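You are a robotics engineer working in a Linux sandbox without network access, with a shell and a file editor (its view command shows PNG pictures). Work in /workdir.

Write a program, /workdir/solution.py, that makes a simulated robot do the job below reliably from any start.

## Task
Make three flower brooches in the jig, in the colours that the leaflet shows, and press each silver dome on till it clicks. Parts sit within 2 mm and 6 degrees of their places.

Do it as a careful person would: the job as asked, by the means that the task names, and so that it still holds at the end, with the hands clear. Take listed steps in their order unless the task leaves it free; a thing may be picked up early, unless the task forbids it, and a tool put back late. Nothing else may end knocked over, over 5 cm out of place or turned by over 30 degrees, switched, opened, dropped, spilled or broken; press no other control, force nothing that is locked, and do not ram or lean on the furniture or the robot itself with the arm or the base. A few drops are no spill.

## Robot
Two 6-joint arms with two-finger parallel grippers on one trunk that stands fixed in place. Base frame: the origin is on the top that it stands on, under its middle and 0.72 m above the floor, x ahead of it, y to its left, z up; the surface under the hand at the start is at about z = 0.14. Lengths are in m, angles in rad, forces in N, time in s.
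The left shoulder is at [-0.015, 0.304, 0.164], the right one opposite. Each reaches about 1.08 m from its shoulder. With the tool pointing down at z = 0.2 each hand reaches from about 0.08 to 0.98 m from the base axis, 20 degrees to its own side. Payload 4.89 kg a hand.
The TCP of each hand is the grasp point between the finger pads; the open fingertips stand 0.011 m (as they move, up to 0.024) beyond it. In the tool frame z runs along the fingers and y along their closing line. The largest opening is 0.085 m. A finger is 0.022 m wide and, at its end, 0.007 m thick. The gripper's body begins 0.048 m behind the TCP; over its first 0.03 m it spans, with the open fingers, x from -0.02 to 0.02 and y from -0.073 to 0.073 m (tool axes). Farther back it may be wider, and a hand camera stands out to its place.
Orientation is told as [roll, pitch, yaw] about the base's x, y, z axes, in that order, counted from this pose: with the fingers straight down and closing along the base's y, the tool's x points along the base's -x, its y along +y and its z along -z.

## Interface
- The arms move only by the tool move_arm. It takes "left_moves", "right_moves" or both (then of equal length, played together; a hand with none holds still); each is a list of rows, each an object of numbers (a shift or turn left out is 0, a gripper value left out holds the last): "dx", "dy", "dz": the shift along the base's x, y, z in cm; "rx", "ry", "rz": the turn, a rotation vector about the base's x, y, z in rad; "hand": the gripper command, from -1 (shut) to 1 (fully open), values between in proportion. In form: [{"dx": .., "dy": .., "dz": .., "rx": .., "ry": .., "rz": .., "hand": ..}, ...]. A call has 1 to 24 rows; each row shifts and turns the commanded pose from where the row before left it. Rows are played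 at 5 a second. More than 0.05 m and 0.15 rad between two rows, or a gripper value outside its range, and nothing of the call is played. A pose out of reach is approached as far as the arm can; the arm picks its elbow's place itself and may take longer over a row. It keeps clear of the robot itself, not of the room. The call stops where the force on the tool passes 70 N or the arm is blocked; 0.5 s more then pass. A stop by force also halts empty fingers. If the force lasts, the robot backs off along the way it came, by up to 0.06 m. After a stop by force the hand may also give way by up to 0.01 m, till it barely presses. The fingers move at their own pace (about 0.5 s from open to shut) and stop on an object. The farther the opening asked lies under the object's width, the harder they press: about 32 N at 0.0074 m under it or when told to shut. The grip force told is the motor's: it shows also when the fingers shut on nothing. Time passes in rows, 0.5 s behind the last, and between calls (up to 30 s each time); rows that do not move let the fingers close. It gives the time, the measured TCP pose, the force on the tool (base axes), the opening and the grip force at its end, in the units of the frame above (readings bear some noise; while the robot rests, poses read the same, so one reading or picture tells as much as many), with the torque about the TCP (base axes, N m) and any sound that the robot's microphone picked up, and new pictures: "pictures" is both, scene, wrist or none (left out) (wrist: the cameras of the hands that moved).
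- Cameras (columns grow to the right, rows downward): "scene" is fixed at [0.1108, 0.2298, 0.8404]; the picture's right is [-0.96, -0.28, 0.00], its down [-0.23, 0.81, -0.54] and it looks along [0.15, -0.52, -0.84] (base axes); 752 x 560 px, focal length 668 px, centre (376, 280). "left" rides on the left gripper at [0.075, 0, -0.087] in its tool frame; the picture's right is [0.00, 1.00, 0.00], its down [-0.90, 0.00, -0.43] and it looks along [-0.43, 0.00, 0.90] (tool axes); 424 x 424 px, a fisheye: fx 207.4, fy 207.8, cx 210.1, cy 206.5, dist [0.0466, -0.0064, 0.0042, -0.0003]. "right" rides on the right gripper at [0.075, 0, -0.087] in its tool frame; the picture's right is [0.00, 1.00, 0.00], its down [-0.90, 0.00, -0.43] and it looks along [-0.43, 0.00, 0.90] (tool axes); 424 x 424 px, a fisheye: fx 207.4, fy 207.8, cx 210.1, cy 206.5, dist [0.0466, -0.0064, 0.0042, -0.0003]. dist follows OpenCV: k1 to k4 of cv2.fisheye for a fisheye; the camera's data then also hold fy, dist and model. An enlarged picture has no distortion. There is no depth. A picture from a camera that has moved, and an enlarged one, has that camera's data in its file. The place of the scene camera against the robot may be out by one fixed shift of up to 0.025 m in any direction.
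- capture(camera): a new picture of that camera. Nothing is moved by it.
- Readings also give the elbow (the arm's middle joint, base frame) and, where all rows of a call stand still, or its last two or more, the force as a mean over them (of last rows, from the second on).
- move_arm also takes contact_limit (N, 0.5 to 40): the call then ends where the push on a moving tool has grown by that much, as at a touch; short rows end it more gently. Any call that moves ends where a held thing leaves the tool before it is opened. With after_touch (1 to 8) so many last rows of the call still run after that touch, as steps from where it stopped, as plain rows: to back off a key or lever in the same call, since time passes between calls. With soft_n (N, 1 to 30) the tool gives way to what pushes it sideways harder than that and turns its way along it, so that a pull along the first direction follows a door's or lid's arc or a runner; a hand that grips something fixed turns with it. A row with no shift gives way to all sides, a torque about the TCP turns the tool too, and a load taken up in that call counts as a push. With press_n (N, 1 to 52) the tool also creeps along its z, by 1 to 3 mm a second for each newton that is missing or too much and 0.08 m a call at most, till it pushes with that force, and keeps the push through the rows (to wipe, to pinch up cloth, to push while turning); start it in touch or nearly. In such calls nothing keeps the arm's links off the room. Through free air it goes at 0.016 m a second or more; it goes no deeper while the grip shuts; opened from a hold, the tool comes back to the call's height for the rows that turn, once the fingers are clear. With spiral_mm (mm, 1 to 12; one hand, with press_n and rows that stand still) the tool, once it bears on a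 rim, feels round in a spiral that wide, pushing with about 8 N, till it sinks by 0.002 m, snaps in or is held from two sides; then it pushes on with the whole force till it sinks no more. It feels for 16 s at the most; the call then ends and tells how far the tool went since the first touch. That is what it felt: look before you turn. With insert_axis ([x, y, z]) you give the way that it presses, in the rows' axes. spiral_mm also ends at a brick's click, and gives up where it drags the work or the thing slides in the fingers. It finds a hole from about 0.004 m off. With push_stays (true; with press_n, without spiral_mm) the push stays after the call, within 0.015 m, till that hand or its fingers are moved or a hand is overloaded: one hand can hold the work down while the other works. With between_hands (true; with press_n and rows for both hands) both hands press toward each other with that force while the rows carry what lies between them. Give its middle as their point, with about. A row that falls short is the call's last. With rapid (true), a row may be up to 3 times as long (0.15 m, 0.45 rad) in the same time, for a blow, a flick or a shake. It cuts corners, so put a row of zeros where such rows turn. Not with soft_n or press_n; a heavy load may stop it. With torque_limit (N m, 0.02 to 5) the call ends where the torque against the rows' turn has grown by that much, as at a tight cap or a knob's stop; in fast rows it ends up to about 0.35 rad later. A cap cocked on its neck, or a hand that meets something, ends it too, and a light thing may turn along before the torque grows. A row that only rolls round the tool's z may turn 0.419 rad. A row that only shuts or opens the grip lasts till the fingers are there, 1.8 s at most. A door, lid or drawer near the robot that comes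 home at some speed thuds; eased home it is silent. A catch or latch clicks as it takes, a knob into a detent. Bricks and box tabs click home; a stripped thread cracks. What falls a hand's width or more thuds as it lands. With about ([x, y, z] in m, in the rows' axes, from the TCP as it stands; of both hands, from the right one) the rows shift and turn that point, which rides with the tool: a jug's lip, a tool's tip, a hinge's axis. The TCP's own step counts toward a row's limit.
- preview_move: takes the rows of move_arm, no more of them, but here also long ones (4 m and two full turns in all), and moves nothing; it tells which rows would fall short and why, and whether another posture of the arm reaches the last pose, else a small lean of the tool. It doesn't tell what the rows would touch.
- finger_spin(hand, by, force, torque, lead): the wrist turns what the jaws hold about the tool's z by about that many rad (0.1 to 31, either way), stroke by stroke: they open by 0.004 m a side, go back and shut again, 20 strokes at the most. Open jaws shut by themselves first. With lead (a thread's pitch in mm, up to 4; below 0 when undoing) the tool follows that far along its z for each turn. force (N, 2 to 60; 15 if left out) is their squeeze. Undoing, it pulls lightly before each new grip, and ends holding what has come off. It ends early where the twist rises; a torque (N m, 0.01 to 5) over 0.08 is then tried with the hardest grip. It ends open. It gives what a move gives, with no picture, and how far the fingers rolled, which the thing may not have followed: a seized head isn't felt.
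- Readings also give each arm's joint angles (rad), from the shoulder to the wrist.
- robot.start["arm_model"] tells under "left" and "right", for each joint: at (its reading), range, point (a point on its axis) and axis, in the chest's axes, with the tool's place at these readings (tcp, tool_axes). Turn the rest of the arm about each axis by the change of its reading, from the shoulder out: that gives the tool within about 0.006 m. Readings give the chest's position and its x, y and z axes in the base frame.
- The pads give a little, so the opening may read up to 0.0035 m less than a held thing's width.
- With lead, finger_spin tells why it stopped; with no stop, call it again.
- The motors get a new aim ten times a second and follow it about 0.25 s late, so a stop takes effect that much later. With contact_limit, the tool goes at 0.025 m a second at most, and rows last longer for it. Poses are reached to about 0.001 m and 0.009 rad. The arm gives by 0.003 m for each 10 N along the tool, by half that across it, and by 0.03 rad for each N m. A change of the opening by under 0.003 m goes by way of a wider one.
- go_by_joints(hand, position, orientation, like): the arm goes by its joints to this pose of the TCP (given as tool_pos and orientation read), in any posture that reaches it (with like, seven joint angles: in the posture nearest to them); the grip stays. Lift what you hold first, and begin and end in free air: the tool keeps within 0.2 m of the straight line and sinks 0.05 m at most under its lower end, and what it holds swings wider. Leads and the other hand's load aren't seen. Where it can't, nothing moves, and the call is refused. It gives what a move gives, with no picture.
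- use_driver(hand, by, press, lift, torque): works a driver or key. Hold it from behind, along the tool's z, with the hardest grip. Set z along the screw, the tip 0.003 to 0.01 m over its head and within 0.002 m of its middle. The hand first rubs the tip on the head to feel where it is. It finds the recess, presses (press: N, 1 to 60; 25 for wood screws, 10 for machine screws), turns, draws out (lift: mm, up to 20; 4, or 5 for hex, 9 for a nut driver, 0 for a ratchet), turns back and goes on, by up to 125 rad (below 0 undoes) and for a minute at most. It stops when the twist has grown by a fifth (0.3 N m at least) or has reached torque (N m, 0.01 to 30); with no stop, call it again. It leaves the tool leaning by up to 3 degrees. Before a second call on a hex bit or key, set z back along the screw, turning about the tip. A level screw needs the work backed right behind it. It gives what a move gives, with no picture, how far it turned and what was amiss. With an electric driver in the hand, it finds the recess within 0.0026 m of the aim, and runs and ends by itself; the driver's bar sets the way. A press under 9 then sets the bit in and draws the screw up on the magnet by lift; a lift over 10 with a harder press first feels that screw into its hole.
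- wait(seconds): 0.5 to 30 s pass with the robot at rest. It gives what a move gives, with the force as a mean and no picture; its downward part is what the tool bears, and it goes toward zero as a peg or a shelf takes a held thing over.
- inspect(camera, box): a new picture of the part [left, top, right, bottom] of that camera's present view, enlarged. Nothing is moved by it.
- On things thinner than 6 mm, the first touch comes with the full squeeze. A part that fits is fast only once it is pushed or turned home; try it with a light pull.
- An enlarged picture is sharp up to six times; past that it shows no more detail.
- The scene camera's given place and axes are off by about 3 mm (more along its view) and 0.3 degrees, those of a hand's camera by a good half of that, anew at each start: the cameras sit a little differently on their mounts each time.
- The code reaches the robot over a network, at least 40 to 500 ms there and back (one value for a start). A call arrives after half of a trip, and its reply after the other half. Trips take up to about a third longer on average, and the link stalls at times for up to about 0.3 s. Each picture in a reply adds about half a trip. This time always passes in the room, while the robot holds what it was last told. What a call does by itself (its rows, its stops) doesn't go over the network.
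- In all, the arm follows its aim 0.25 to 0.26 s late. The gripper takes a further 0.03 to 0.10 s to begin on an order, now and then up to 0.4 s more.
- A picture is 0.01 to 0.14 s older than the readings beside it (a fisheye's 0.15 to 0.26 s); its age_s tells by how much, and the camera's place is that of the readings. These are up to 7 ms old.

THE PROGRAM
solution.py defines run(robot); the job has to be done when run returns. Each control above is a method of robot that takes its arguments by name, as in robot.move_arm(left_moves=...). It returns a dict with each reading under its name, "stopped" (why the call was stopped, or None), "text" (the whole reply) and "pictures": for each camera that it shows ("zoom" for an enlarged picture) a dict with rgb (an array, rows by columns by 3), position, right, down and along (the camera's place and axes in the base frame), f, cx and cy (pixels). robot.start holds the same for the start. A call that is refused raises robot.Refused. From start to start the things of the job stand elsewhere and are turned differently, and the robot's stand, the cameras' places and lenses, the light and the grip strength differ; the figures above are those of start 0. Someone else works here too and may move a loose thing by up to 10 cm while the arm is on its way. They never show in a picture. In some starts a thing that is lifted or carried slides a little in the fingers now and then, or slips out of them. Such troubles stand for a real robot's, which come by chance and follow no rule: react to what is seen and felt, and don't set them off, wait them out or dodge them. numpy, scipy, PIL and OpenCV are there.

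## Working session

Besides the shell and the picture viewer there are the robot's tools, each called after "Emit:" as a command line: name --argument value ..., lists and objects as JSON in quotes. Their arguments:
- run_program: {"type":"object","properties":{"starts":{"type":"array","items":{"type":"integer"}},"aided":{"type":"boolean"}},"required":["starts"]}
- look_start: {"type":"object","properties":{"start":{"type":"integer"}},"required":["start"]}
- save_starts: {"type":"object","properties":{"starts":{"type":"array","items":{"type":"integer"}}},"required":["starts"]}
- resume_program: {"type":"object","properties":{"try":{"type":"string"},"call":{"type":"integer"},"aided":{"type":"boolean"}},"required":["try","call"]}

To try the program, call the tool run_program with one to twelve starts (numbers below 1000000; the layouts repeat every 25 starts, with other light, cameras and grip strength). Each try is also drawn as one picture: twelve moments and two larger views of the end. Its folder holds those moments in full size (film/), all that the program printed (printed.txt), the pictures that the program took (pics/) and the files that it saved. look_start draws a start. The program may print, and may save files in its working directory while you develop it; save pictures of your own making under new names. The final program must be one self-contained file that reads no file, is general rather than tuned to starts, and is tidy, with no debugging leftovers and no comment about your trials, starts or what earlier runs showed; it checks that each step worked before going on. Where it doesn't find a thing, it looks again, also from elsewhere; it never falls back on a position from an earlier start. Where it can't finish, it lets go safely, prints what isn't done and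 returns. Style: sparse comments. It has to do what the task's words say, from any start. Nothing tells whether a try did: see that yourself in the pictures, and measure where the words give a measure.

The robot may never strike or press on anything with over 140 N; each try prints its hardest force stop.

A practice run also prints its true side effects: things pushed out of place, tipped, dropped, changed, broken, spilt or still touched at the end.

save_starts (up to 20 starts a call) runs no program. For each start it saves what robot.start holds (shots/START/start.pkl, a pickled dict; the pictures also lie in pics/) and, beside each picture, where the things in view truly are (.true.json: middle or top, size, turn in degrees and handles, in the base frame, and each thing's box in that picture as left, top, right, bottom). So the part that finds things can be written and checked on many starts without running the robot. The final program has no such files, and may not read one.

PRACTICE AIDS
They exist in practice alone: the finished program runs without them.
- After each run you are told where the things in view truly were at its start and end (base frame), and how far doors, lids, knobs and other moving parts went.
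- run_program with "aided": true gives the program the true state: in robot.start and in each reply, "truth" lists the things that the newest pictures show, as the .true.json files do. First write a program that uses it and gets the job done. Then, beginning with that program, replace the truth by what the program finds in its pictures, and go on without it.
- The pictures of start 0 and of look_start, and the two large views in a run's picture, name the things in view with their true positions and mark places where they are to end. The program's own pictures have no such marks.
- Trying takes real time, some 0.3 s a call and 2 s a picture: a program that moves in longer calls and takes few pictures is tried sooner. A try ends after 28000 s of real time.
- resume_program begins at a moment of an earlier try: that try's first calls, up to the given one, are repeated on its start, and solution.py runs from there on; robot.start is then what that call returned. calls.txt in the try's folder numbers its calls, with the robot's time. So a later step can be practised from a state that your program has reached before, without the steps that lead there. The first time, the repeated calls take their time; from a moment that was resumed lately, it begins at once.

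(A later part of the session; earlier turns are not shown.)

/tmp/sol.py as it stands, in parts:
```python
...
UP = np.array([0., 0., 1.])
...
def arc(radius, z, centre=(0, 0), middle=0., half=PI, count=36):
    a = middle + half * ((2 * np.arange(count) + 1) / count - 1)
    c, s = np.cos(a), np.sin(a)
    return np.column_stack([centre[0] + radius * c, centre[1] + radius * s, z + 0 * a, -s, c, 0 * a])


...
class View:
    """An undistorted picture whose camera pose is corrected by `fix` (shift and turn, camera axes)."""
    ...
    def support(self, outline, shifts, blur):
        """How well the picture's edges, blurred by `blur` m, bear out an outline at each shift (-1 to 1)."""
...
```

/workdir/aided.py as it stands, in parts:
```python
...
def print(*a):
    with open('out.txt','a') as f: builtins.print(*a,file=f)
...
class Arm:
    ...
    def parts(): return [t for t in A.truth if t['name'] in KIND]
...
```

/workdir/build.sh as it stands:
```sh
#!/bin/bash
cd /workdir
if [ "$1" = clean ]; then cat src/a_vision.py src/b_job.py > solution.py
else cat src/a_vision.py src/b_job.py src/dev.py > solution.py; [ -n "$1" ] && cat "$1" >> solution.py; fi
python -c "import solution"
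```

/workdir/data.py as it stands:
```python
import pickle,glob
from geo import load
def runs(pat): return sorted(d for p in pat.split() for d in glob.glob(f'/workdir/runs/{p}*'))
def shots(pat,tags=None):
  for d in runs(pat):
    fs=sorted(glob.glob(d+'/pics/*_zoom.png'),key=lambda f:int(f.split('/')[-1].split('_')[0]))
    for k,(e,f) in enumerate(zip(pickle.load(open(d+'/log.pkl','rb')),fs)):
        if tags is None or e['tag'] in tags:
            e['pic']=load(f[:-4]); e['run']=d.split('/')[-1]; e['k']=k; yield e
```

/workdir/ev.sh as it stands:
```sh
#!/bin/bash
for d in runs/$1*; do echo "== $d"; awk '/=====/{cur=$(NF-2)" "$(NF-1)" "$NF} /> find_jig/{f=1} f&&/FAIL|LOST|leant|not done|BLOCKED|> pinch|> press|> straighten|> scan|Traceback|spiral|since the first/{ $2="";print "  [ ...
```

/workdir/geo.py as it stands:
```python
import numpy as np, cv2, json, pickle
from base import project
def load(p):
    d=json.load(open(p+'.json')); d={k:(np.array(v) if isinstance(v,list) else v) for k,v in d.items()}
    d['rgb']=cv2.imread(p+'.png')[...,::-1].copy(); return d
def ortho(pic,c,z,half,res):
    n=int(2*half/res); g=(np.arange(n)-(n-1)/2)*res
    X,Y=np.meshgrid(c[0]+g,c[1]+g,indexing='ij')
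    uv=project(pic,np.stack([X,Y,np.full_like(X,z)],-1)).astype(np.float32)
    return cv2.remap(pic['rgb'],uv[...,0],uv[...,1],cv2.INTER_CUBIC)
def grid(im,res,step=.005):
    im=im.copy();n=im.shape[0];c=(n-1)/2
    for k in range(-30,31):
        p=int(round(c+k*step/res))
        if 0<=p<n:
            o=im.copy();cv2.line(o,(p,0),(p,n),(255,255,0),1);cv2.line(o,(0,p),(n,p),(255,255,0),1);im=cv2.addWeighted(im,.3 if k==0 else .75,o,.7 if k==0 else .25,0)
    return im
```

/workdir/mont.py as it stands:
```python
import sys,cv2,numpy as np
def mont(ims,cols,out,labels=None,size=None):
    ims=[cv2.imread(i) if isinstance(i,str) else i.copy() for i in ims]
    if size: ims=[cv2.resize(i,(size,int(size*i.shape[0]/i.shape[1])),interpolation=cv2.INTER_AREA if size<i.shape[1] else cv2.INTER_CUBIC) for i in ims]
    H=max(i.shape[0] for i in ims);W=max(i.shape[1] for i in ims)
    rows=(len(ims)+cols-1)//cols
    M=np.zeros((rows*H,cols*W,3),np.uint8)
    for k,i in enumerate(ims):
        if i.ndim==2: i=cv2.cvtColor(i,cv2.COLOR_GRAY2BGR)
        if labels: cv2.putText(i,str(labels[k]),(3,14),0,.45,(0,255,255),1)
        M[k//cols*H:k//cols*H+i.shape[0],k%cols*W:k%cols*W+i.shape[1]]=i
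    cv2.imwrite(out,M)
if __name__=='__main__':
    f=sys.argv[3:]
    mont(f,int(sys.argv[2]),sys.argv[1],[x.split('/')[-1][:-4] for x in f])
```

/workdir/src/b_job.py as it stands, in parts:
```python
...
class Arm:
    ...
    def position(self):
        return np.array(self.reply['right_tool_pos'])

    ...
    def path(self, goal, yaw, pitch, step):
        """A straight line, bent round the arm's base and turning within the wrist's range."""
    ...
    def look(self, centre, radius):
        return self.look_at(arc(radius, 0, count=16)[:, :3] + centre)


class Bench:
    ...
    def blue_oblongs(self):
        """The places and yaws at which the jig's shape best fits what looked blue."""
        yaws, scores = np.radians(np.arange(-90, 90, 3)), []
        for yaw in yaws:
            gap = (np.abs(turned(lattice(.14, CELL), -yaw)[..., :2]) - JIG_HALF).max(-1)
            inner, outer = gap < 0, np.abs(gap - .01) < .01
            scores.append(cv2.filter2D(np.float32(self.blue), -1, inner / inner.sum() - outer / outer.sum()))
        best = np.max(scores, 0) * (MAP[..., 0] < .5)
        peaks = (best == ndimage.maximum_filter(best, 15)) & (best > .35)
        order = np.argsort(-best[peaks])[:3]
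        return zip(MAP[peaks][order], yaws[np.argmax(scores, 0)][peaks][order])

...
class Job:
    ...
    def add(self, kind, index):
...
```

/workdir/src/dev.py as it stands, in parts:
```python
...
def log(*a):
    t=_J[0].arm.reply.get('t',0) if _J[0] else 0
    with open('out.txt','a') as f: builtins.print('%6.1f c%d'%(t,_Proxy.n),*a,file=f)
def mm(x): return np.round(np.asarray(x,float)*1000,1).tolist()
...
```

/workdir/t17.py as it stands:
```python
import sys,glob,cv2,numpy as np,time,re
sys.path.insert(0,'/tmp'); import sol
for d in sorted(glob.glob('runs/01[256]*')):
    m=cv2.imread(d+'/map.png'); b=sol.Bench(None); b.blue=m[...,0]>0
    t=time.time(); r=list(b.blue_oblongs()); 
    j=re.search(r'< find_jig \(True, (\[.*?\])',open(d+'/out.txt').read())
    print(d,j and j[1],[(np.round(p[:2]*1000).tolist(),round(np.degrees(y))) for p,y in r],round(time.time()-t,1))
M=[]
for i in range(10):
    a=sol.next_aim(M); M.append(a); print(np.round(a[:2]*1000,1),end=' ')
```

```bash
cd /workdir && sed -i 's/best = np.max(scores, 0) \* (MAP\[..., 0\] < .5)/best = ndimage.gaussian_filter(np.max(scores, 0), 2) * (MAP[..., 0] < .5)/; s/maximum_filter(best, 15)) & (best > .35)/maximum_filter(best, 15)) \& (best > .3)/' src/b_job.py && cat src/a_vision.py src/b_job.py > /tmp/sol.py && python t17.py | cut -c1-90 | head -24
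cat > src/drop.py <<'E'

# forced drops
_rng=[None]; _cur=[None]; _dropped=set(); _calls=[0]; _mode=[0]
_add=Job.add
def _add2(s,k,i):
    if _rng[0] is None: _rng[0]=np.random.default_rng(int(abs(s.bench.parts[0].position[0])*1e3)+SEED)
    _cur[0]=(k.name,i); _calls[0]=0; _mode[0]=_rng[0].choice(MODES); return _add(s,k,i)
Job.add=_add2
_play=Arm.play
def dropped(s):
    return s.look(s.position*[1,1,0]+.01*UP,.08)
def _play2(s,**k):
    who=sys._getframe(2).f_code.co_name
    if s.hold and who=='fit' and _cur[0] not in _dropped and _cur[0][0] in DROP and 'contact_limit' not in k:
        _calls[0]+=1
        if _calls[0]==(1 if _mode[0]<5 else 2):
            rows=[dict(r) for r in k['right_moves']]; n=max(0,len(rows)-1-(_mode[0] if _mode[0]<5 else 0))
            rows=rows[:n+3]+[{}]*2; rows=[dict(r) for r in rows]
            rows[n+(_mode[0]>=5)]['hand']=float(np.clip((s.hold.width+.006)/.0425-1,-1,1))
            s.robot.move_arm(right_moves=rows); _dropped.add(_cur[0])
            s.reply=s.robot.move_arm(right_moves=[dict(hand=float(np.clip((s.hold.width-.009)/.0425-1,-1,1)))])
            log('  DROP mode',_mode[0],mm(s.position),'#%d'%len(_LOG)); dropped(s)
            k=dict(right_moves=[{}])
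    return _play(s,**k)
Arm.play=_play2
E
(echo 'SEED=0; MODES=[0,0,1,1,2,2,3,5]; DROP=("back","large flower","small flower","dome")'; cat src/drop.py) > /tmp/x.py; ./build.sh /tmp/x.py; sed -i 's/FAIL|LOST|/FAIL|LOST|DROP|/' ev.sh
```

```text
runs/012_start0 [326.2, -255.3, 0.0] [([326.0, -258.0], 0)] 1.0
runs/012_start1 [328.4, -204.8, 0.0] [([330.0, -210.0], 0)] 0.9
runs/012_start2 [325.9, -355.1, 0.0] [([324.0, -354.0], 0)] 0.9
runs/012_start3 [328.0, -354.7, 0.0] [([326.0, -352.0], 0)] 1.1
runs/015_start1 [328.4, -204.9, 0.0] [([330.0, -206.0], 0), ([-50.0, -2.0], -90), ([66.0, 
runs/015_start11 [326.3, -354.1, 0.0] [([326.0, -354.0], 0), ([42.0, 40.0], -54), ([-12.0,
runs/015_start12 [326.7, -253.9, 0.0] [([330.0, -256.0], 0)] 0.9
runs/015_start13 [326.8, -255.7, 0.0] [([328.0, -252.0], 0), ([-56.0, 2.0], -90), ([66.0, 
runs/015_start14 [326.4, -256.4, 0.0] [([324.0, -256.0], 0)] 1.1
runs/015_start16 [326.6, -253.8, 0.0] [([326.0, -254.0], 0), ([2.0, -52.0], 3), ([-2.0, 56
runs/015_start17 [326.8, -355.8, 0.0] [([328.0, -354.0], 0), ([-54.0, 0.0], -90), ([66.0, 
runs/015_start20 [325.6, -255.5, 0.0] [([324.0, -258.0], 0)] 1.0
runs/015_start22 [326.6, -356.1, 0.0] [([328.0, -356.0], -3), ([-32.0, 36.0], -90), ([-12.
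runs/015_start4 [327.8, -356.0, 0.0] [([332.0, -356.0], 0), ([-32.0, 36.0], -90), ([-8.0, 
runs/015_start6 [326.7, -256.4, 0.0] [([328.0, -256.0], 0), ([-52.0, 0.0], -90), ([66.0, -
runs/015_start8 [326.9, -254.5, 0.0] [([328.0, -256.0], 3), ([66.0, 0.0], -90), ([-52.0, 4
runs/016_start10 [326.8, -203.6, 0.0] [([328.0, -202.0], 0), ([-40.0, 4.0], 84), ([60.0, -
runs/016_start12 [327.3, -253.7, 0.0] [([330.0, -256.0], 0)] 0.9
runs/016_start15 [325.6, -255.8, 0.0] [([326.0, -260.0], 0), ([-56.0, -4.0], -90), ([64.0,
runs/016_start19 [327.1, -254.4, 0.0] [([326.0, -254.0], 0)] 1.0
runs/016_start2 None [([324.0, -356.0], 0), ([-20.0, 4.0], 72), ([-40.0, 34.0], -87)] 1.0
runs/016_start21 [327.8, -255.2, 0.0] [([326.0, -254.0], 3), ([2.0, -58.0], 0), ([2.0, 62.
runs/016_start22 [326.5, -356.1, 0.0] [([326.0, -354.0], 0), ([-48.0, 6.0], 84), ([64.0, -
runs/016_start7 [326.7, -203.8, 0.0] [([326.0, -204.0], 0), ([-56.0, 0.0], -90), ([62.0, -
```

Emit:
run_program --starts '[2,15,21,7]'

```text
start 2: the program ran to its end; ended at 700 s after 629 calls; force stops 0; side effects: none; picture: runs/017_start2/film.png
truly, at the start (base frame, m): brooch back middle [0.312, -0.144, 0.016], turned -31.0 degrees; large flower button middle [0.416, -0.221, 0.004], turned 19.0 degrees; small flower button middle [0.17, -0.387, 0.004], turned 4.0 degrees; brooch back middle [0.166, -0.136, 0.016], turned 177.0 degrees; large flower button middle [0.445, -0.107, 0.004], turned -178.0 degrees; small flower button middle [0.327, -0.555, 0.004], turned -176.0 degrees; brooch back middle [0.141, -0.184, 0.016], turned -36.0 degrees; large flower button middle [0.139, -0.311, 0.004], turned 70.0 degrees; small flower button middle [0.209, -0.577, 0.004], turned -176.0 degrees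; centre dome middle [0.423, -0.353, 0.006], turned -156.0 degrees; centre dome middle [0.476, -0.19, 0.006], turned -73.0 degrees; centre dome middle [0.217, -0.49, 0.006], turned -13.0 degrees; press spindle middle [0.425, 0.095, 0.044], turned 180.0 degrees; thumb nut middle [0.41, 0.0, 0.008], turned 180.0 degrees; thumb nut middle [0.335, 0.0, 0.008], turned 180.0 degrees; spindle block middle [0.425, 0.095, 0.02], turned -90.0 degrees
truly, at the end (base frame, m): brooch back middle [0.426, -0.377, 0.012], turned -82.0 degrees; large flower button middle [0.416, -0.221, 0.004], turned 19.0 degrees; small flower button middle [0.17, -0.387, 0.004], turned 4.0 degrees; brooch back middle [0.334, -0.355, 0.026], turned 99.0 degrees; large flower button middle [0.334, -0.354, 0.023], turned 126.0 degrees; small flower button middle [0.345, -0.391, 0.026], turned -146.0 degrees; brooch back middle [0.334, -0.431, 0.026], turned -111.0 degrees; large flower button middle [0.337, -0.43, 0.04], turned 56.0 degrees; small flower button middle [0.209, -0.577, 0.004], turned -176.0 degrees; centre dome middle [0.424, -0.351, 0.006], turned -155.0 degrees; centre dome middle [0.476, -0.19, 0.006], turned -73.0 degrees; centre dome middle [0.217, -0.49, 0.006], turned -13.0 degrees; brooch jig middle [0.327, -0.355, 0.008], turned -90.0 degrees; brooch leaflet middle [0.611, -0.32, 0.133], turned -92.0 degrees; press bridge middle [0.42, 0.425, 0.01], turned -90.0 degrees; ram plate middle [0.335, 0.425, 0.006], turned -90.0 degrees
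Brooch 3 is not done: no back was found.
Brooch 1 is not done: no green large flower was found.
Brooch 2 is not done: its small flower could not be fitted.
calls 629 pics 299 cpu 59 layers [1, 2, 0]

start 15: the program ran to its end; ended at 1494 s after 1360 calls; force stops 0; side effects: none; picture: runs/017_start15/film.png
truly, at the start (base frame, m): brooch back middle [0.191, -0.27, 0.016], turned 140.0 degrees; large flower button middle [0.445, -0.054, 0.004], turned -49.0 degrees; small flower button middle [0.438, -0.473, 0.004], turned 83.0 degrees; brooch back middle [0.41, -0.316, 0.016], turned 83.0 degrees; large flower button middle [0.46, -0.247, 0.004], turned 43.0 degrees; small flower button middle [0.381, -0.513, 0.004], turned -78.0 degrees; brooch back middle [0.186, -0.174, 0.016], turned 94.0 degrees; large flower button middle [0.262, -0.095, 0.004], turned -108.0 degrees; small flower button middle [0.292, -0.442, 0.004], turned -126.0 degrees; centre dome middle [0.261, -0.213, 0.006], turned -148.0 degrees; centre dome middle [0.324, 0.028, 0.006], turned -34.0 degrees; centre dome middle [0.434, -0.369, 0.006], turned 8.0 degrees; brooch leaflet middle [0.616, -0.257, 0.133], turned -91.0 degrees; thumb nut middle [0.41, 0.1, 0.008], turned 180.0 degrees; brooch jig middle [0.327, -0.255, 0.008], turned -90.0 degrees; press spindle middle [0.425, 0.195, 0.044], turned 180.0 degrees
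truly, at the end (base frame, m): brooch back middle [0.334, -0.18, 0.026], turned 86.0 degrees; large flower button middle [0.334, -0.18, 0.023], turned -92.0 degrees; small flower button middle [0.374, -0.216, 0.012], turned -114.0 degrees; brooch back middle [0.334, -0.33, 0.026], turned 56.0 degrees; large flower button middle [0.378, -0.256, 0.013], turned -15.0 degrees; small flower button middle [0.381, -0.513, 0.004], turned -78.0 degrees; brooch back middle [0.334, -0.256, 0.026], turned 19.0 degrees; large flower button middle [0.333, -0.331, 0.023], turned -162.0 degrees; small flower button middle [0.334, -0.331, 0.031], turned -90.0 degrees; centre dome middle [0.261, -0.213, 0.006], turned -148.0 degrees; centre dome middle [0.324, 0.028, 0.006], turned -34.0 degrees; centre dome middle [0.334, -0.33, 0.041], turned 0.0 degrees; brooch jig middle [0.327, -0.255, 0.008], turned -90.0 degrees; brooch leaflet middle [0.616, -0.257, 0.133], turned -91.0 degrees; press bridge middle [0.42, 0.525, 0.01], turned -90.0 degrees; ram plate middle [0.335, 0.525, 0.006], turned -90.0 degrees
Brooch 2 is not done: its large flower could not be fitted.
Brooch 3 is not done: its small flower could not be fitted.
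calls 1360 pics 679 cpu 159 layers [4, 1, 2]

start 21: the program ran to its end; ended at 1285 s after 1133 calls; force stops 0; side effects: none; picture: runs/017_start21/film.png
truly, at the start (base frame, m): brooch back middle [0.4, -0.287, 0.016], turned -148.0 degrees; large flower button middle [0.372, -0.095, 0.004], turned -147.0 degrees; small flower button middle [0.236, -0.389, 0.004], turned -107.0 degrees; brooch back middle [0.456, -0.382, 0.016], turned -51.0 degrees; large flower button middle [0.442, -0.191, 0.004], turned -130.0 degrees; small flower button middle [0.134, -0.21, 0.004], turned 103.0 degrees; brooch back middle [0.245, -0.328, 0.016], turned 111.0 degrees; large flower button middle [0.247, -0.069, 0.004], turned 75.0 degrees; small flower button middle [0.33, -0.45, 0.004], turned 23.0 degrees; centre dome middle [0.468, -0.267, 0.006], turned 18.0 degrees; centre dome middle [0.097, -0.314, 0.006], turned 44.0 degrees; centre dome middle [0.343, -0.513, 0.006], turned -95.0 degrees; top chest drawer middle [0.473, -0.87, 0.014], slid to 0.0 (shut 0.0, open 0.313); thumb nut middle [0.41, 0.1, 0.008], turned 180.0 degrees; thumb nut middle [0.335, 0.1, 0.008], turned 180.0 degrees; press spindle middle [0.425, 0.195, 0.044], turned 180.0 degrees
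truly, at the end (base frame, m): brooch back middle [0.334, -0.33, 0.026], turned 173.0 degrees; large flower button middle [0.372, -0.095, 0.004], turned -147.0 degrees; small flower button middle [0.236, -0.389, 0.004], turned -107.0 degrees; brooch back middle [0.225, -0.164, 0.008], turned 73.0 degrees; large flower button middle [0.442, -0.191, 0.004], turned -130.0 degrees; small flower button middle [0.134, -0.21, 0.004], turned 103.0 degrees; brooch back middle [0.337, -0.253, 0.022], turned 90.0 degrees; large flower button middle [0.335, -0.33, 0.023], turned 54.0 degrees; small flower button middle [0.333, -0.33, 0.031], turned 125.0 degrees; centre dome middle [0.334, -0.33, 0.041], turned 26.0 degrees; centre dome middle [0.097, -0.314, 0.006], turned 44.0 degrees; centre dome middle [0.343, -0.513, 0.006], turned -95.0 degrees; brooch jig middle [0.327, -0.255, 0.008], turned -90.0 degrees; brooch leaflet middle [0.614, -0.277, 0.133], turned -92.0 degrees; press bridge middle [0.42, 0.525, 0.01], turned -90.0 degrees; ram plate middle [0.335, 0.525, 0.006], turned -90.0 degrees
truly, parts that move: top chest drawer slides from 0 (shut) to 313 (open) mm: 0 at the start, 0 to 0 on the way, 0 at the end
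Brooch 2 is not done: no back was found.
Brooch 3 is not done: no back was found.
calls 1133 pics 234 cpu 50 layers [4, 0, 0]

start 7: the program ran to its end; ended at 603 s after 587 calls; force stops 0; side effects: none; picture: runs/017_start7/film.png
truly, at the start (base frame, m): brooch back middle [0.465, -0.331, 0.016], turned 87.0 degrees; large flower button middle [0.259, -0.014, 0.004], turned -139.0 degrees; small flower button middle [0.235, -0.397, 0.004], turned 38.0 degrees; brooch back middle [0.196, -0.286, 0.016], turned -4.0 degrees; large flower button middle [0.064, -0.121, 0.004], turned -60.0 degrees; small flower button middle [0.462, -0.233, 0.004], turned -93.0 degrees; brooch back middle [0.471, -0.387, 0.016], turned -58.0 degrees; large flower button middle [0.269, 0.073, 0.004], turned 49.0 degrees; small flower button middle [0.195, -0.209, 0.004], turned 11.0 degrees; centre dome middle [0.257, -0.233, 0.006], turned -41.0 degrees; centre dome middle [0.42, -0.162, 0.006], turned 155.0 degrees; centre dome middle [0.332, -0.055, 0.006], turned 63.0 degrees; hand vacuum middle [0.63, -0.819, 0.216], turned -86.0 degrees; top chest drawer middle [0.473, -0.82, 0.014], slid to 0.0 (shut 0.0, open 0.313); brooch leaflet middle [0.616, -0.141, 0.133], turned -92.0 degrees; thumb nut middle [0.41, 0.15, 0.008], turned -180.0 degrees
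truly, at the end (base frame, m): brooch back middle [0.333, -0.279, 0.026], turned 58.0 degrees; large flower button middle [0.259, -0.014, 0.004], turned -139.0 degrees; small flower button middle [0.235, -0.397, 0.004], turned 38.0 degrees; brooch back middle [0.264, -0.176, 0.012], turned -89.0 degrees; large flower button middle [0.301, -0.19, 0.025], turned -152.0 degrees; small flower button middle [0.462, -0.233, 0.004], turned -93.0 degrees; brooch back middle [0.334, -0.206, 0.026], turned -61.0 degrees; large flower button middle [0.323, -0.234, 0.022], turned -14.0 degrees; small flower button middle [0.195, -0.209, 0.004], turned 11.0 degrees; centre dome middle [0.257, -0.233, 0.006], turned -41.0 degrees; centre dome middle [0.42, -0.162, 0.006], turned 155.0 degrees; centre dome middle [0.332, -0.055, 0.006], turned 63.0 degrees; brooch jig middle [0.327, -0.205, 0.008], turned -90.0 degrees; brooch leaflet middle [0.616, -0.141, 0.133], turned -92.0 degrees; press base middle [0.335, 0.375, 0.068], turned -90.0 degrees; press leaflet middle [0.619, 0.395, 0.133], turned -90.0 degrees
truly, parts that move: top chest drawer slides from 0 (shut) to 313 (open) mm: 0 at the start, 0 to 0 on the way, 0 at the end
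Brooch 3 is not done: no back was found.
Brooch 1 is not done: its large flower could not be fitted.
Brooch 2 is not done: its large flower could not be fitted.
calls 587 pics 215 cpu 44 layers [1, 1, 0]
```

```bash
cd /workdir && for d in runs/017*; do echo "== $d"; grep -E "=====|DROP" $d/out.txt | cut -c1-100 | awk '/=====/{cur=$(NF-2)" "$(NF-1)" "$NF;next}{print cur,$0}'; done; python - <<'E'
import cv2,numpy as np
from data import *
from mont import mont
ims=[];lab=[]
for e in shots('017',('dropped',)):
    im=e['pic']['rgb'][...,::-1].astype(float); ims.append(np.clip(im*min(2,100/np.median(im)),0,255).astype(np.uint8)); lab.append('%s #%d'%(e['run'][9:],e['k']))
print(len(ims)); mont(ims,6,'v/a.png',lab,size=280)
E
```

```text
== runs/017_start15
===== back 0   84.7 c73   DROP mode 1 [331.3, -330.8, 91.5] #46
===== back 1  180.4 c150   DROP mode 1 [333.5, -255.2, 90.1] #58
===== back 2  257.8 c213   DROP mode 5 [332.4, -182.5, 61.1] #68
large flower 0  367.1 c308   DROP mode 5 [332.5, -332.7, 72.5] #78
large flower 1  392.2 c328   DROP mode 3 [339.6, -253.1, 77.3] #82
large flower 2  800.0 c731   DROP mode 3 [341.9, -160.0, 77.9] #336
small flower 0  879.5 c795   DROP mode 3 [337.5, -347.9, 78.4] #350
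small flower 2  946.8 c848   DROP mode 1 [332.9, -181.2, 79.6] #361
===== dome 0 1455.2 c1323   DROP mode 3 [333.5, -330.5, 81.1] #669
== runs/017_start2
===== back 0   92.4 c81   DROP mode 2 [334.4, -430.7, 91.5] #55
===== back 1  194.5 c152   DROP mode 1 [330.6, -355.4, 91.4] #66
large flower 0  369.6 c301   DROP mode 5 [334.6, -428.8, 72.7] #135
large flower 1  478.9 c401   DROP mode 2 [333.1, -355.6, 77.7] #202
small flower 1  545.9 c457   DROP mode 0 [332.3, -358.4, 79.6] #215
== runs/017_start21
===== back 0   83.9 c77   DROP mode 2 [334.4, -331.3, 89.5] #50
===== back 1  174.8 c146   DROP mode 0 [334.9, -255.2, 89.0] #62
large flower 0 1125.6 c993   DROP mode 1 [333.1, -327.9, 78.3] #205
small flower 0 1181.0 c1041   DROP mode 2 [333.8, -331.2, 80.6] #215
===== dome 0 1243.4 c1092   DROP mode 2 [335.7, -329.7, 80.8] #225
== runs/017_start7
===== back 0  131.2 c125   DROP mode 0 [333.3, -279.6, 89.8] #61
===== back 1  191.5 c182   DROP mode 2 [334.6, -204.6, 89.1] #71
large flower 0  326.5 c316   DROP mode 1 [334.2, -278.5, 79.6] #127
large flower 1  462.4 c458   DROP mode 1 [332.8, -202.4, 77.3] #172
23
```

View /workdir/v/a.png

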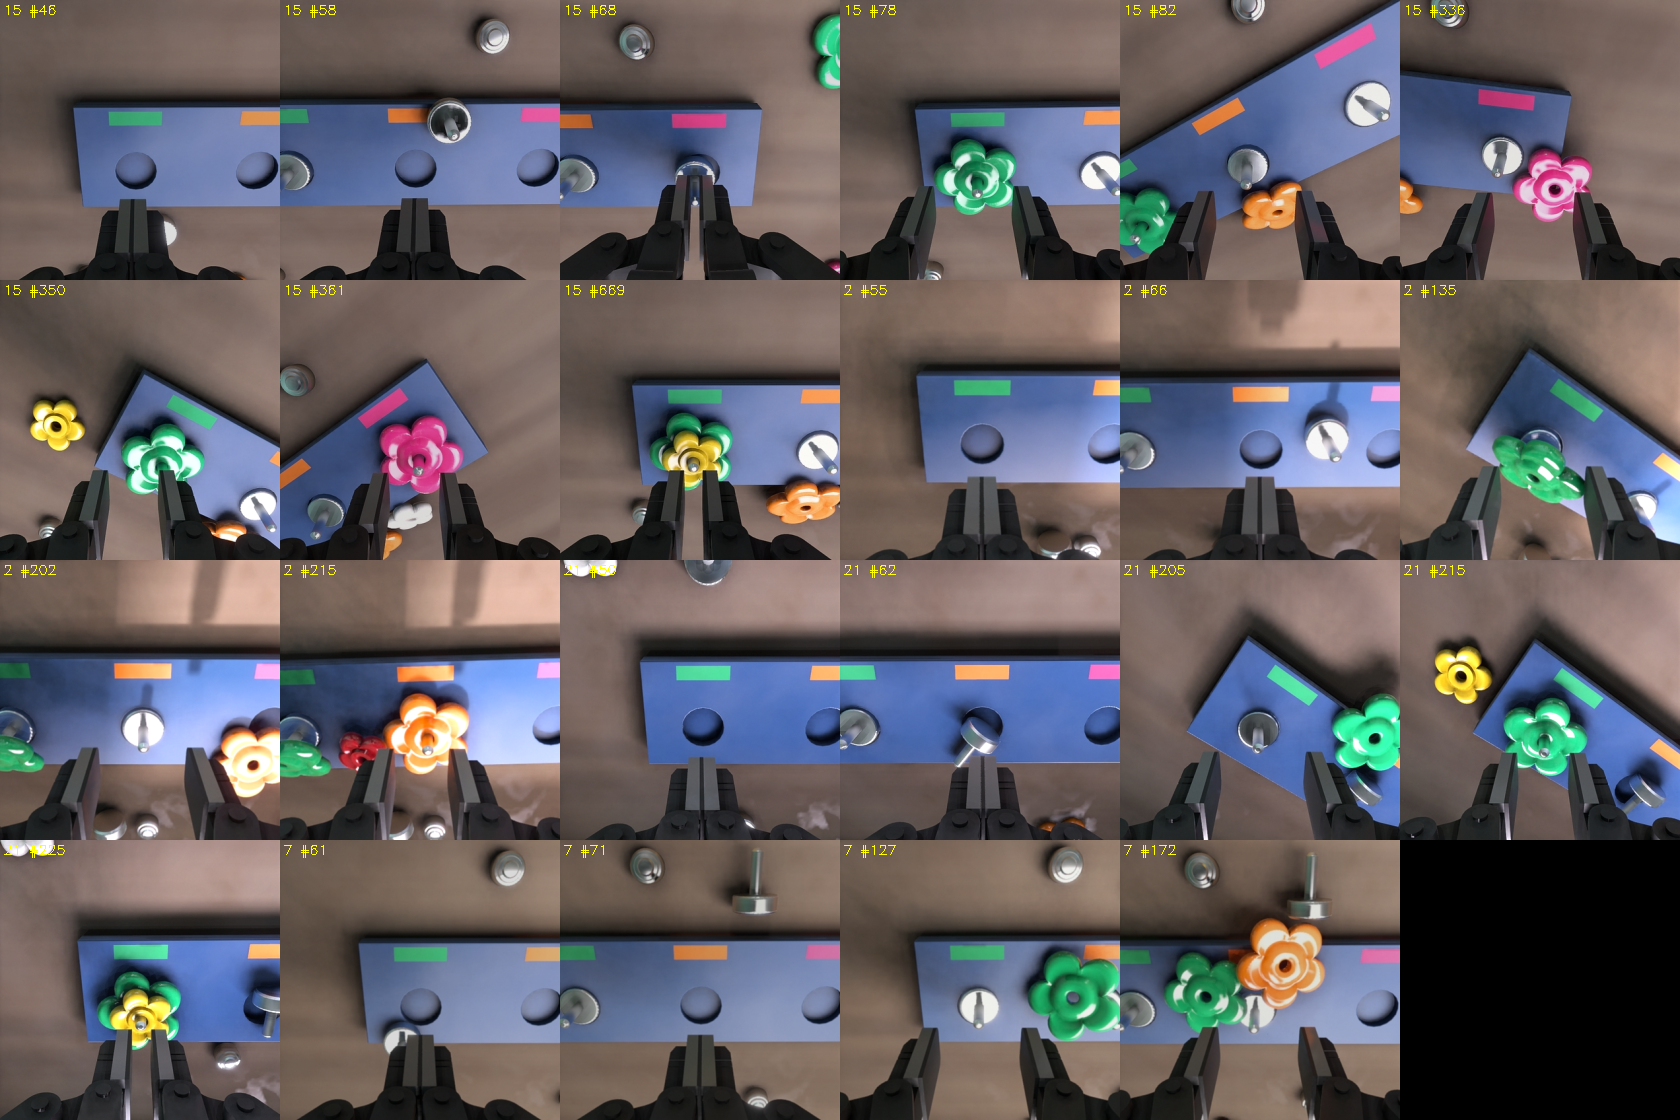

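```bash
cd /workdir && cat > t18.py <<'E'
import sys; sys.path.insert(0,'/tmp'); from sol import *
from data import shots
R=np.arange(.003,.0135,.0003); out={'large flower':[],'small flower':[]}
for e in shots('015 016 017_start7 017_start15',('pick_up',)):
    f=e['fits'][0]
    if f[0] in out and f[4]>.58:
        v=View(e['pic'],e['fix']); 
        out[f[0]].append(([[v.support(arc(r,z)+[*f[2],0,0,0],np.zeros((1,3)),.0003)[0] for r in R] for z in (.006,.007,.008,.009)],e['run'],e['k'],f[5]))
for k,o in out.items():
    A=np.array([x[0] for x in o]); m=np.median(A,0); print(k,len(A)); 
    for i in range(4): print('  ',' '.join('%2d'%(100*x) for x in m[i]))
    print('  r',' '.join('%2d'%round(1e3*x) for x in R))
    lo=np.percentile(A,5,axis=0); lo[:,R<.0055]=-1; i,j=np.unravel_index(lo.argmax(),lo.shape); s=A[:,i,j]; print(' best',i,R[j],np.percentile(s,[0,5,25,50]).round(2),[(o[q][1:],round(s[q],2)) for q in np.argsort(s)[:12]])
E
python t18.py; python - <<'E'
import cv2,numpy as np
from data import *
from mont import mont
ims=[];lab=[]
for run,ks in (('017_start7',range(128,140)),('017_start15',range(362,372))):
  for e in shots(run,('identify','pick_up')):
    if e['k'] in ks:
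      im=e['pic']['rgb'][...,::-1].astype(float); ims.append(np.clip(im*min(2,100/np.median(im)),0,255).astype(np.uint8)); lab.append('%s #%d'%(e['run'][9:],e['k']))
print(ims[0].shape); mont(ims[:18],6,'v/a.png',lab,size=250)
E
```

```text
large flower 76
   57 48 44 42 37 33 28 27 30 34 38 42 45 45 45 45 40 35 32 30 28 28 23 22 21 18 18 18 21 31 42 48 52 56 51
   62 62 59 52 38 29 23 24 28 33 39 47 50 51 49 46 39 35 31 31 29 29 32 28 22 16 12 14 26 37 39 43 52 56 55
   64 75 71 55 37 28 22 22 30 38 41 47 46 46 47 44 42 38 34 33 33 35 33 31 24 15 12 18 29 32 35 42 49 53 50
   59 68 65 54 39 25 22 25 32 39 40 43 44 43 44 42 43 40 36 36 34 33 30 27 25 24 22 23 24 30 36 41 43 41 39
  r  3  3  4  4  4  4  5  5  5  6  6  6  7  7  7  7  8  8  8  9  9  9 10 10 10 10 11 11 11 12 12 12 13 13 13
 best 1 0.012899999999999998 [0.38 0.46 0.53 0.57] [(('015_start1', 68, 'green'), np.float64(0.38)), (('016_start21', 69, 'pink'), np.float64(0.44)), (('015_start20', 67, 'green'), np.float64(0.44)), (('016_start12', 77, 'pink'), np.float64(0.46)), (('015_start12', 79, 'pink'), np.float64(0.46)), (('016_start21', 65, 'orange'), np.float64(0.46)), (('015_start16', 90, 'pink'), np.float64(0.46)), (('016_start21', 61, 'green'), np.float64(0.48)), (('016_start12', 64, 'green'), np.float64(0.48)), (('016_start12', 68, 'orange'), np.float64(0.49)), (('015_start12', 64, 'green'), np.float64(0.5)), (('015_start16', 82, 'green'), np.float64(0.5))]
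small flower 107
   68 62 50 41 31 23 18 17 17 19 27 36 44 50 52 47 48 56 59 47 32 21 14 13 16 13  9  6  2  0  3  7 11 16 21
   70 73 64 48 31 19 13 12 17 19 22 31 39 53 66 59 40 45 57 48 32 17 11 14 17 15 10  4  1  0  3  8 14 20 24
   68 76 71 53 32 16 10 13 17 20 23 27 32 54 71 66 45 41 44 42 32 20 14 15 18 16 11  5  2  2  5 11 18 23 25
   54 65 66 52 35 21 15 14 18 23 24 26 36 52 60 61 52 40 31 29 30 23 20 18 16 13 11  8  6  7  9 14 18 22 24
  r  3  3  4  4  4  4  5  5  5  6  6  6  7  7  7  7  8  8  8  9  9  9 10 10 10 10 11 11 11 12 12 12 13 13 13
 best 2 0.007199999999999999 [0.42 0.56 0.66 0.72] [(('016_start10', 104, 'white'), np.float64(0.42)), (('016_start12', 93, 'white'), np.float64(0.45)), (('016_start19', 93, 'white'), np.float64(0.49)), (('015_start12', 93, 'white'), np.float64(0.54)), (('016_start12', 91, 'white'), np.float64(0.54)), (('016_start19', 95, 'white'), np.float64(0.56)), (('016_start10', 102, 'white'), np.float64(0.57)), (('015_start16', 94, 'yellow'), np.float64(0.57)), (('016_start21', 83, 'white'), np.float64(0.59)), (('015_start4', 154, 'white'), np.float64(0.59)), (('015_start4', 148, 'red'), np.float64(0.59)), (('015_start13', 93, 'white'), np.float64(0.6))]
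(424, 424, 3)
```

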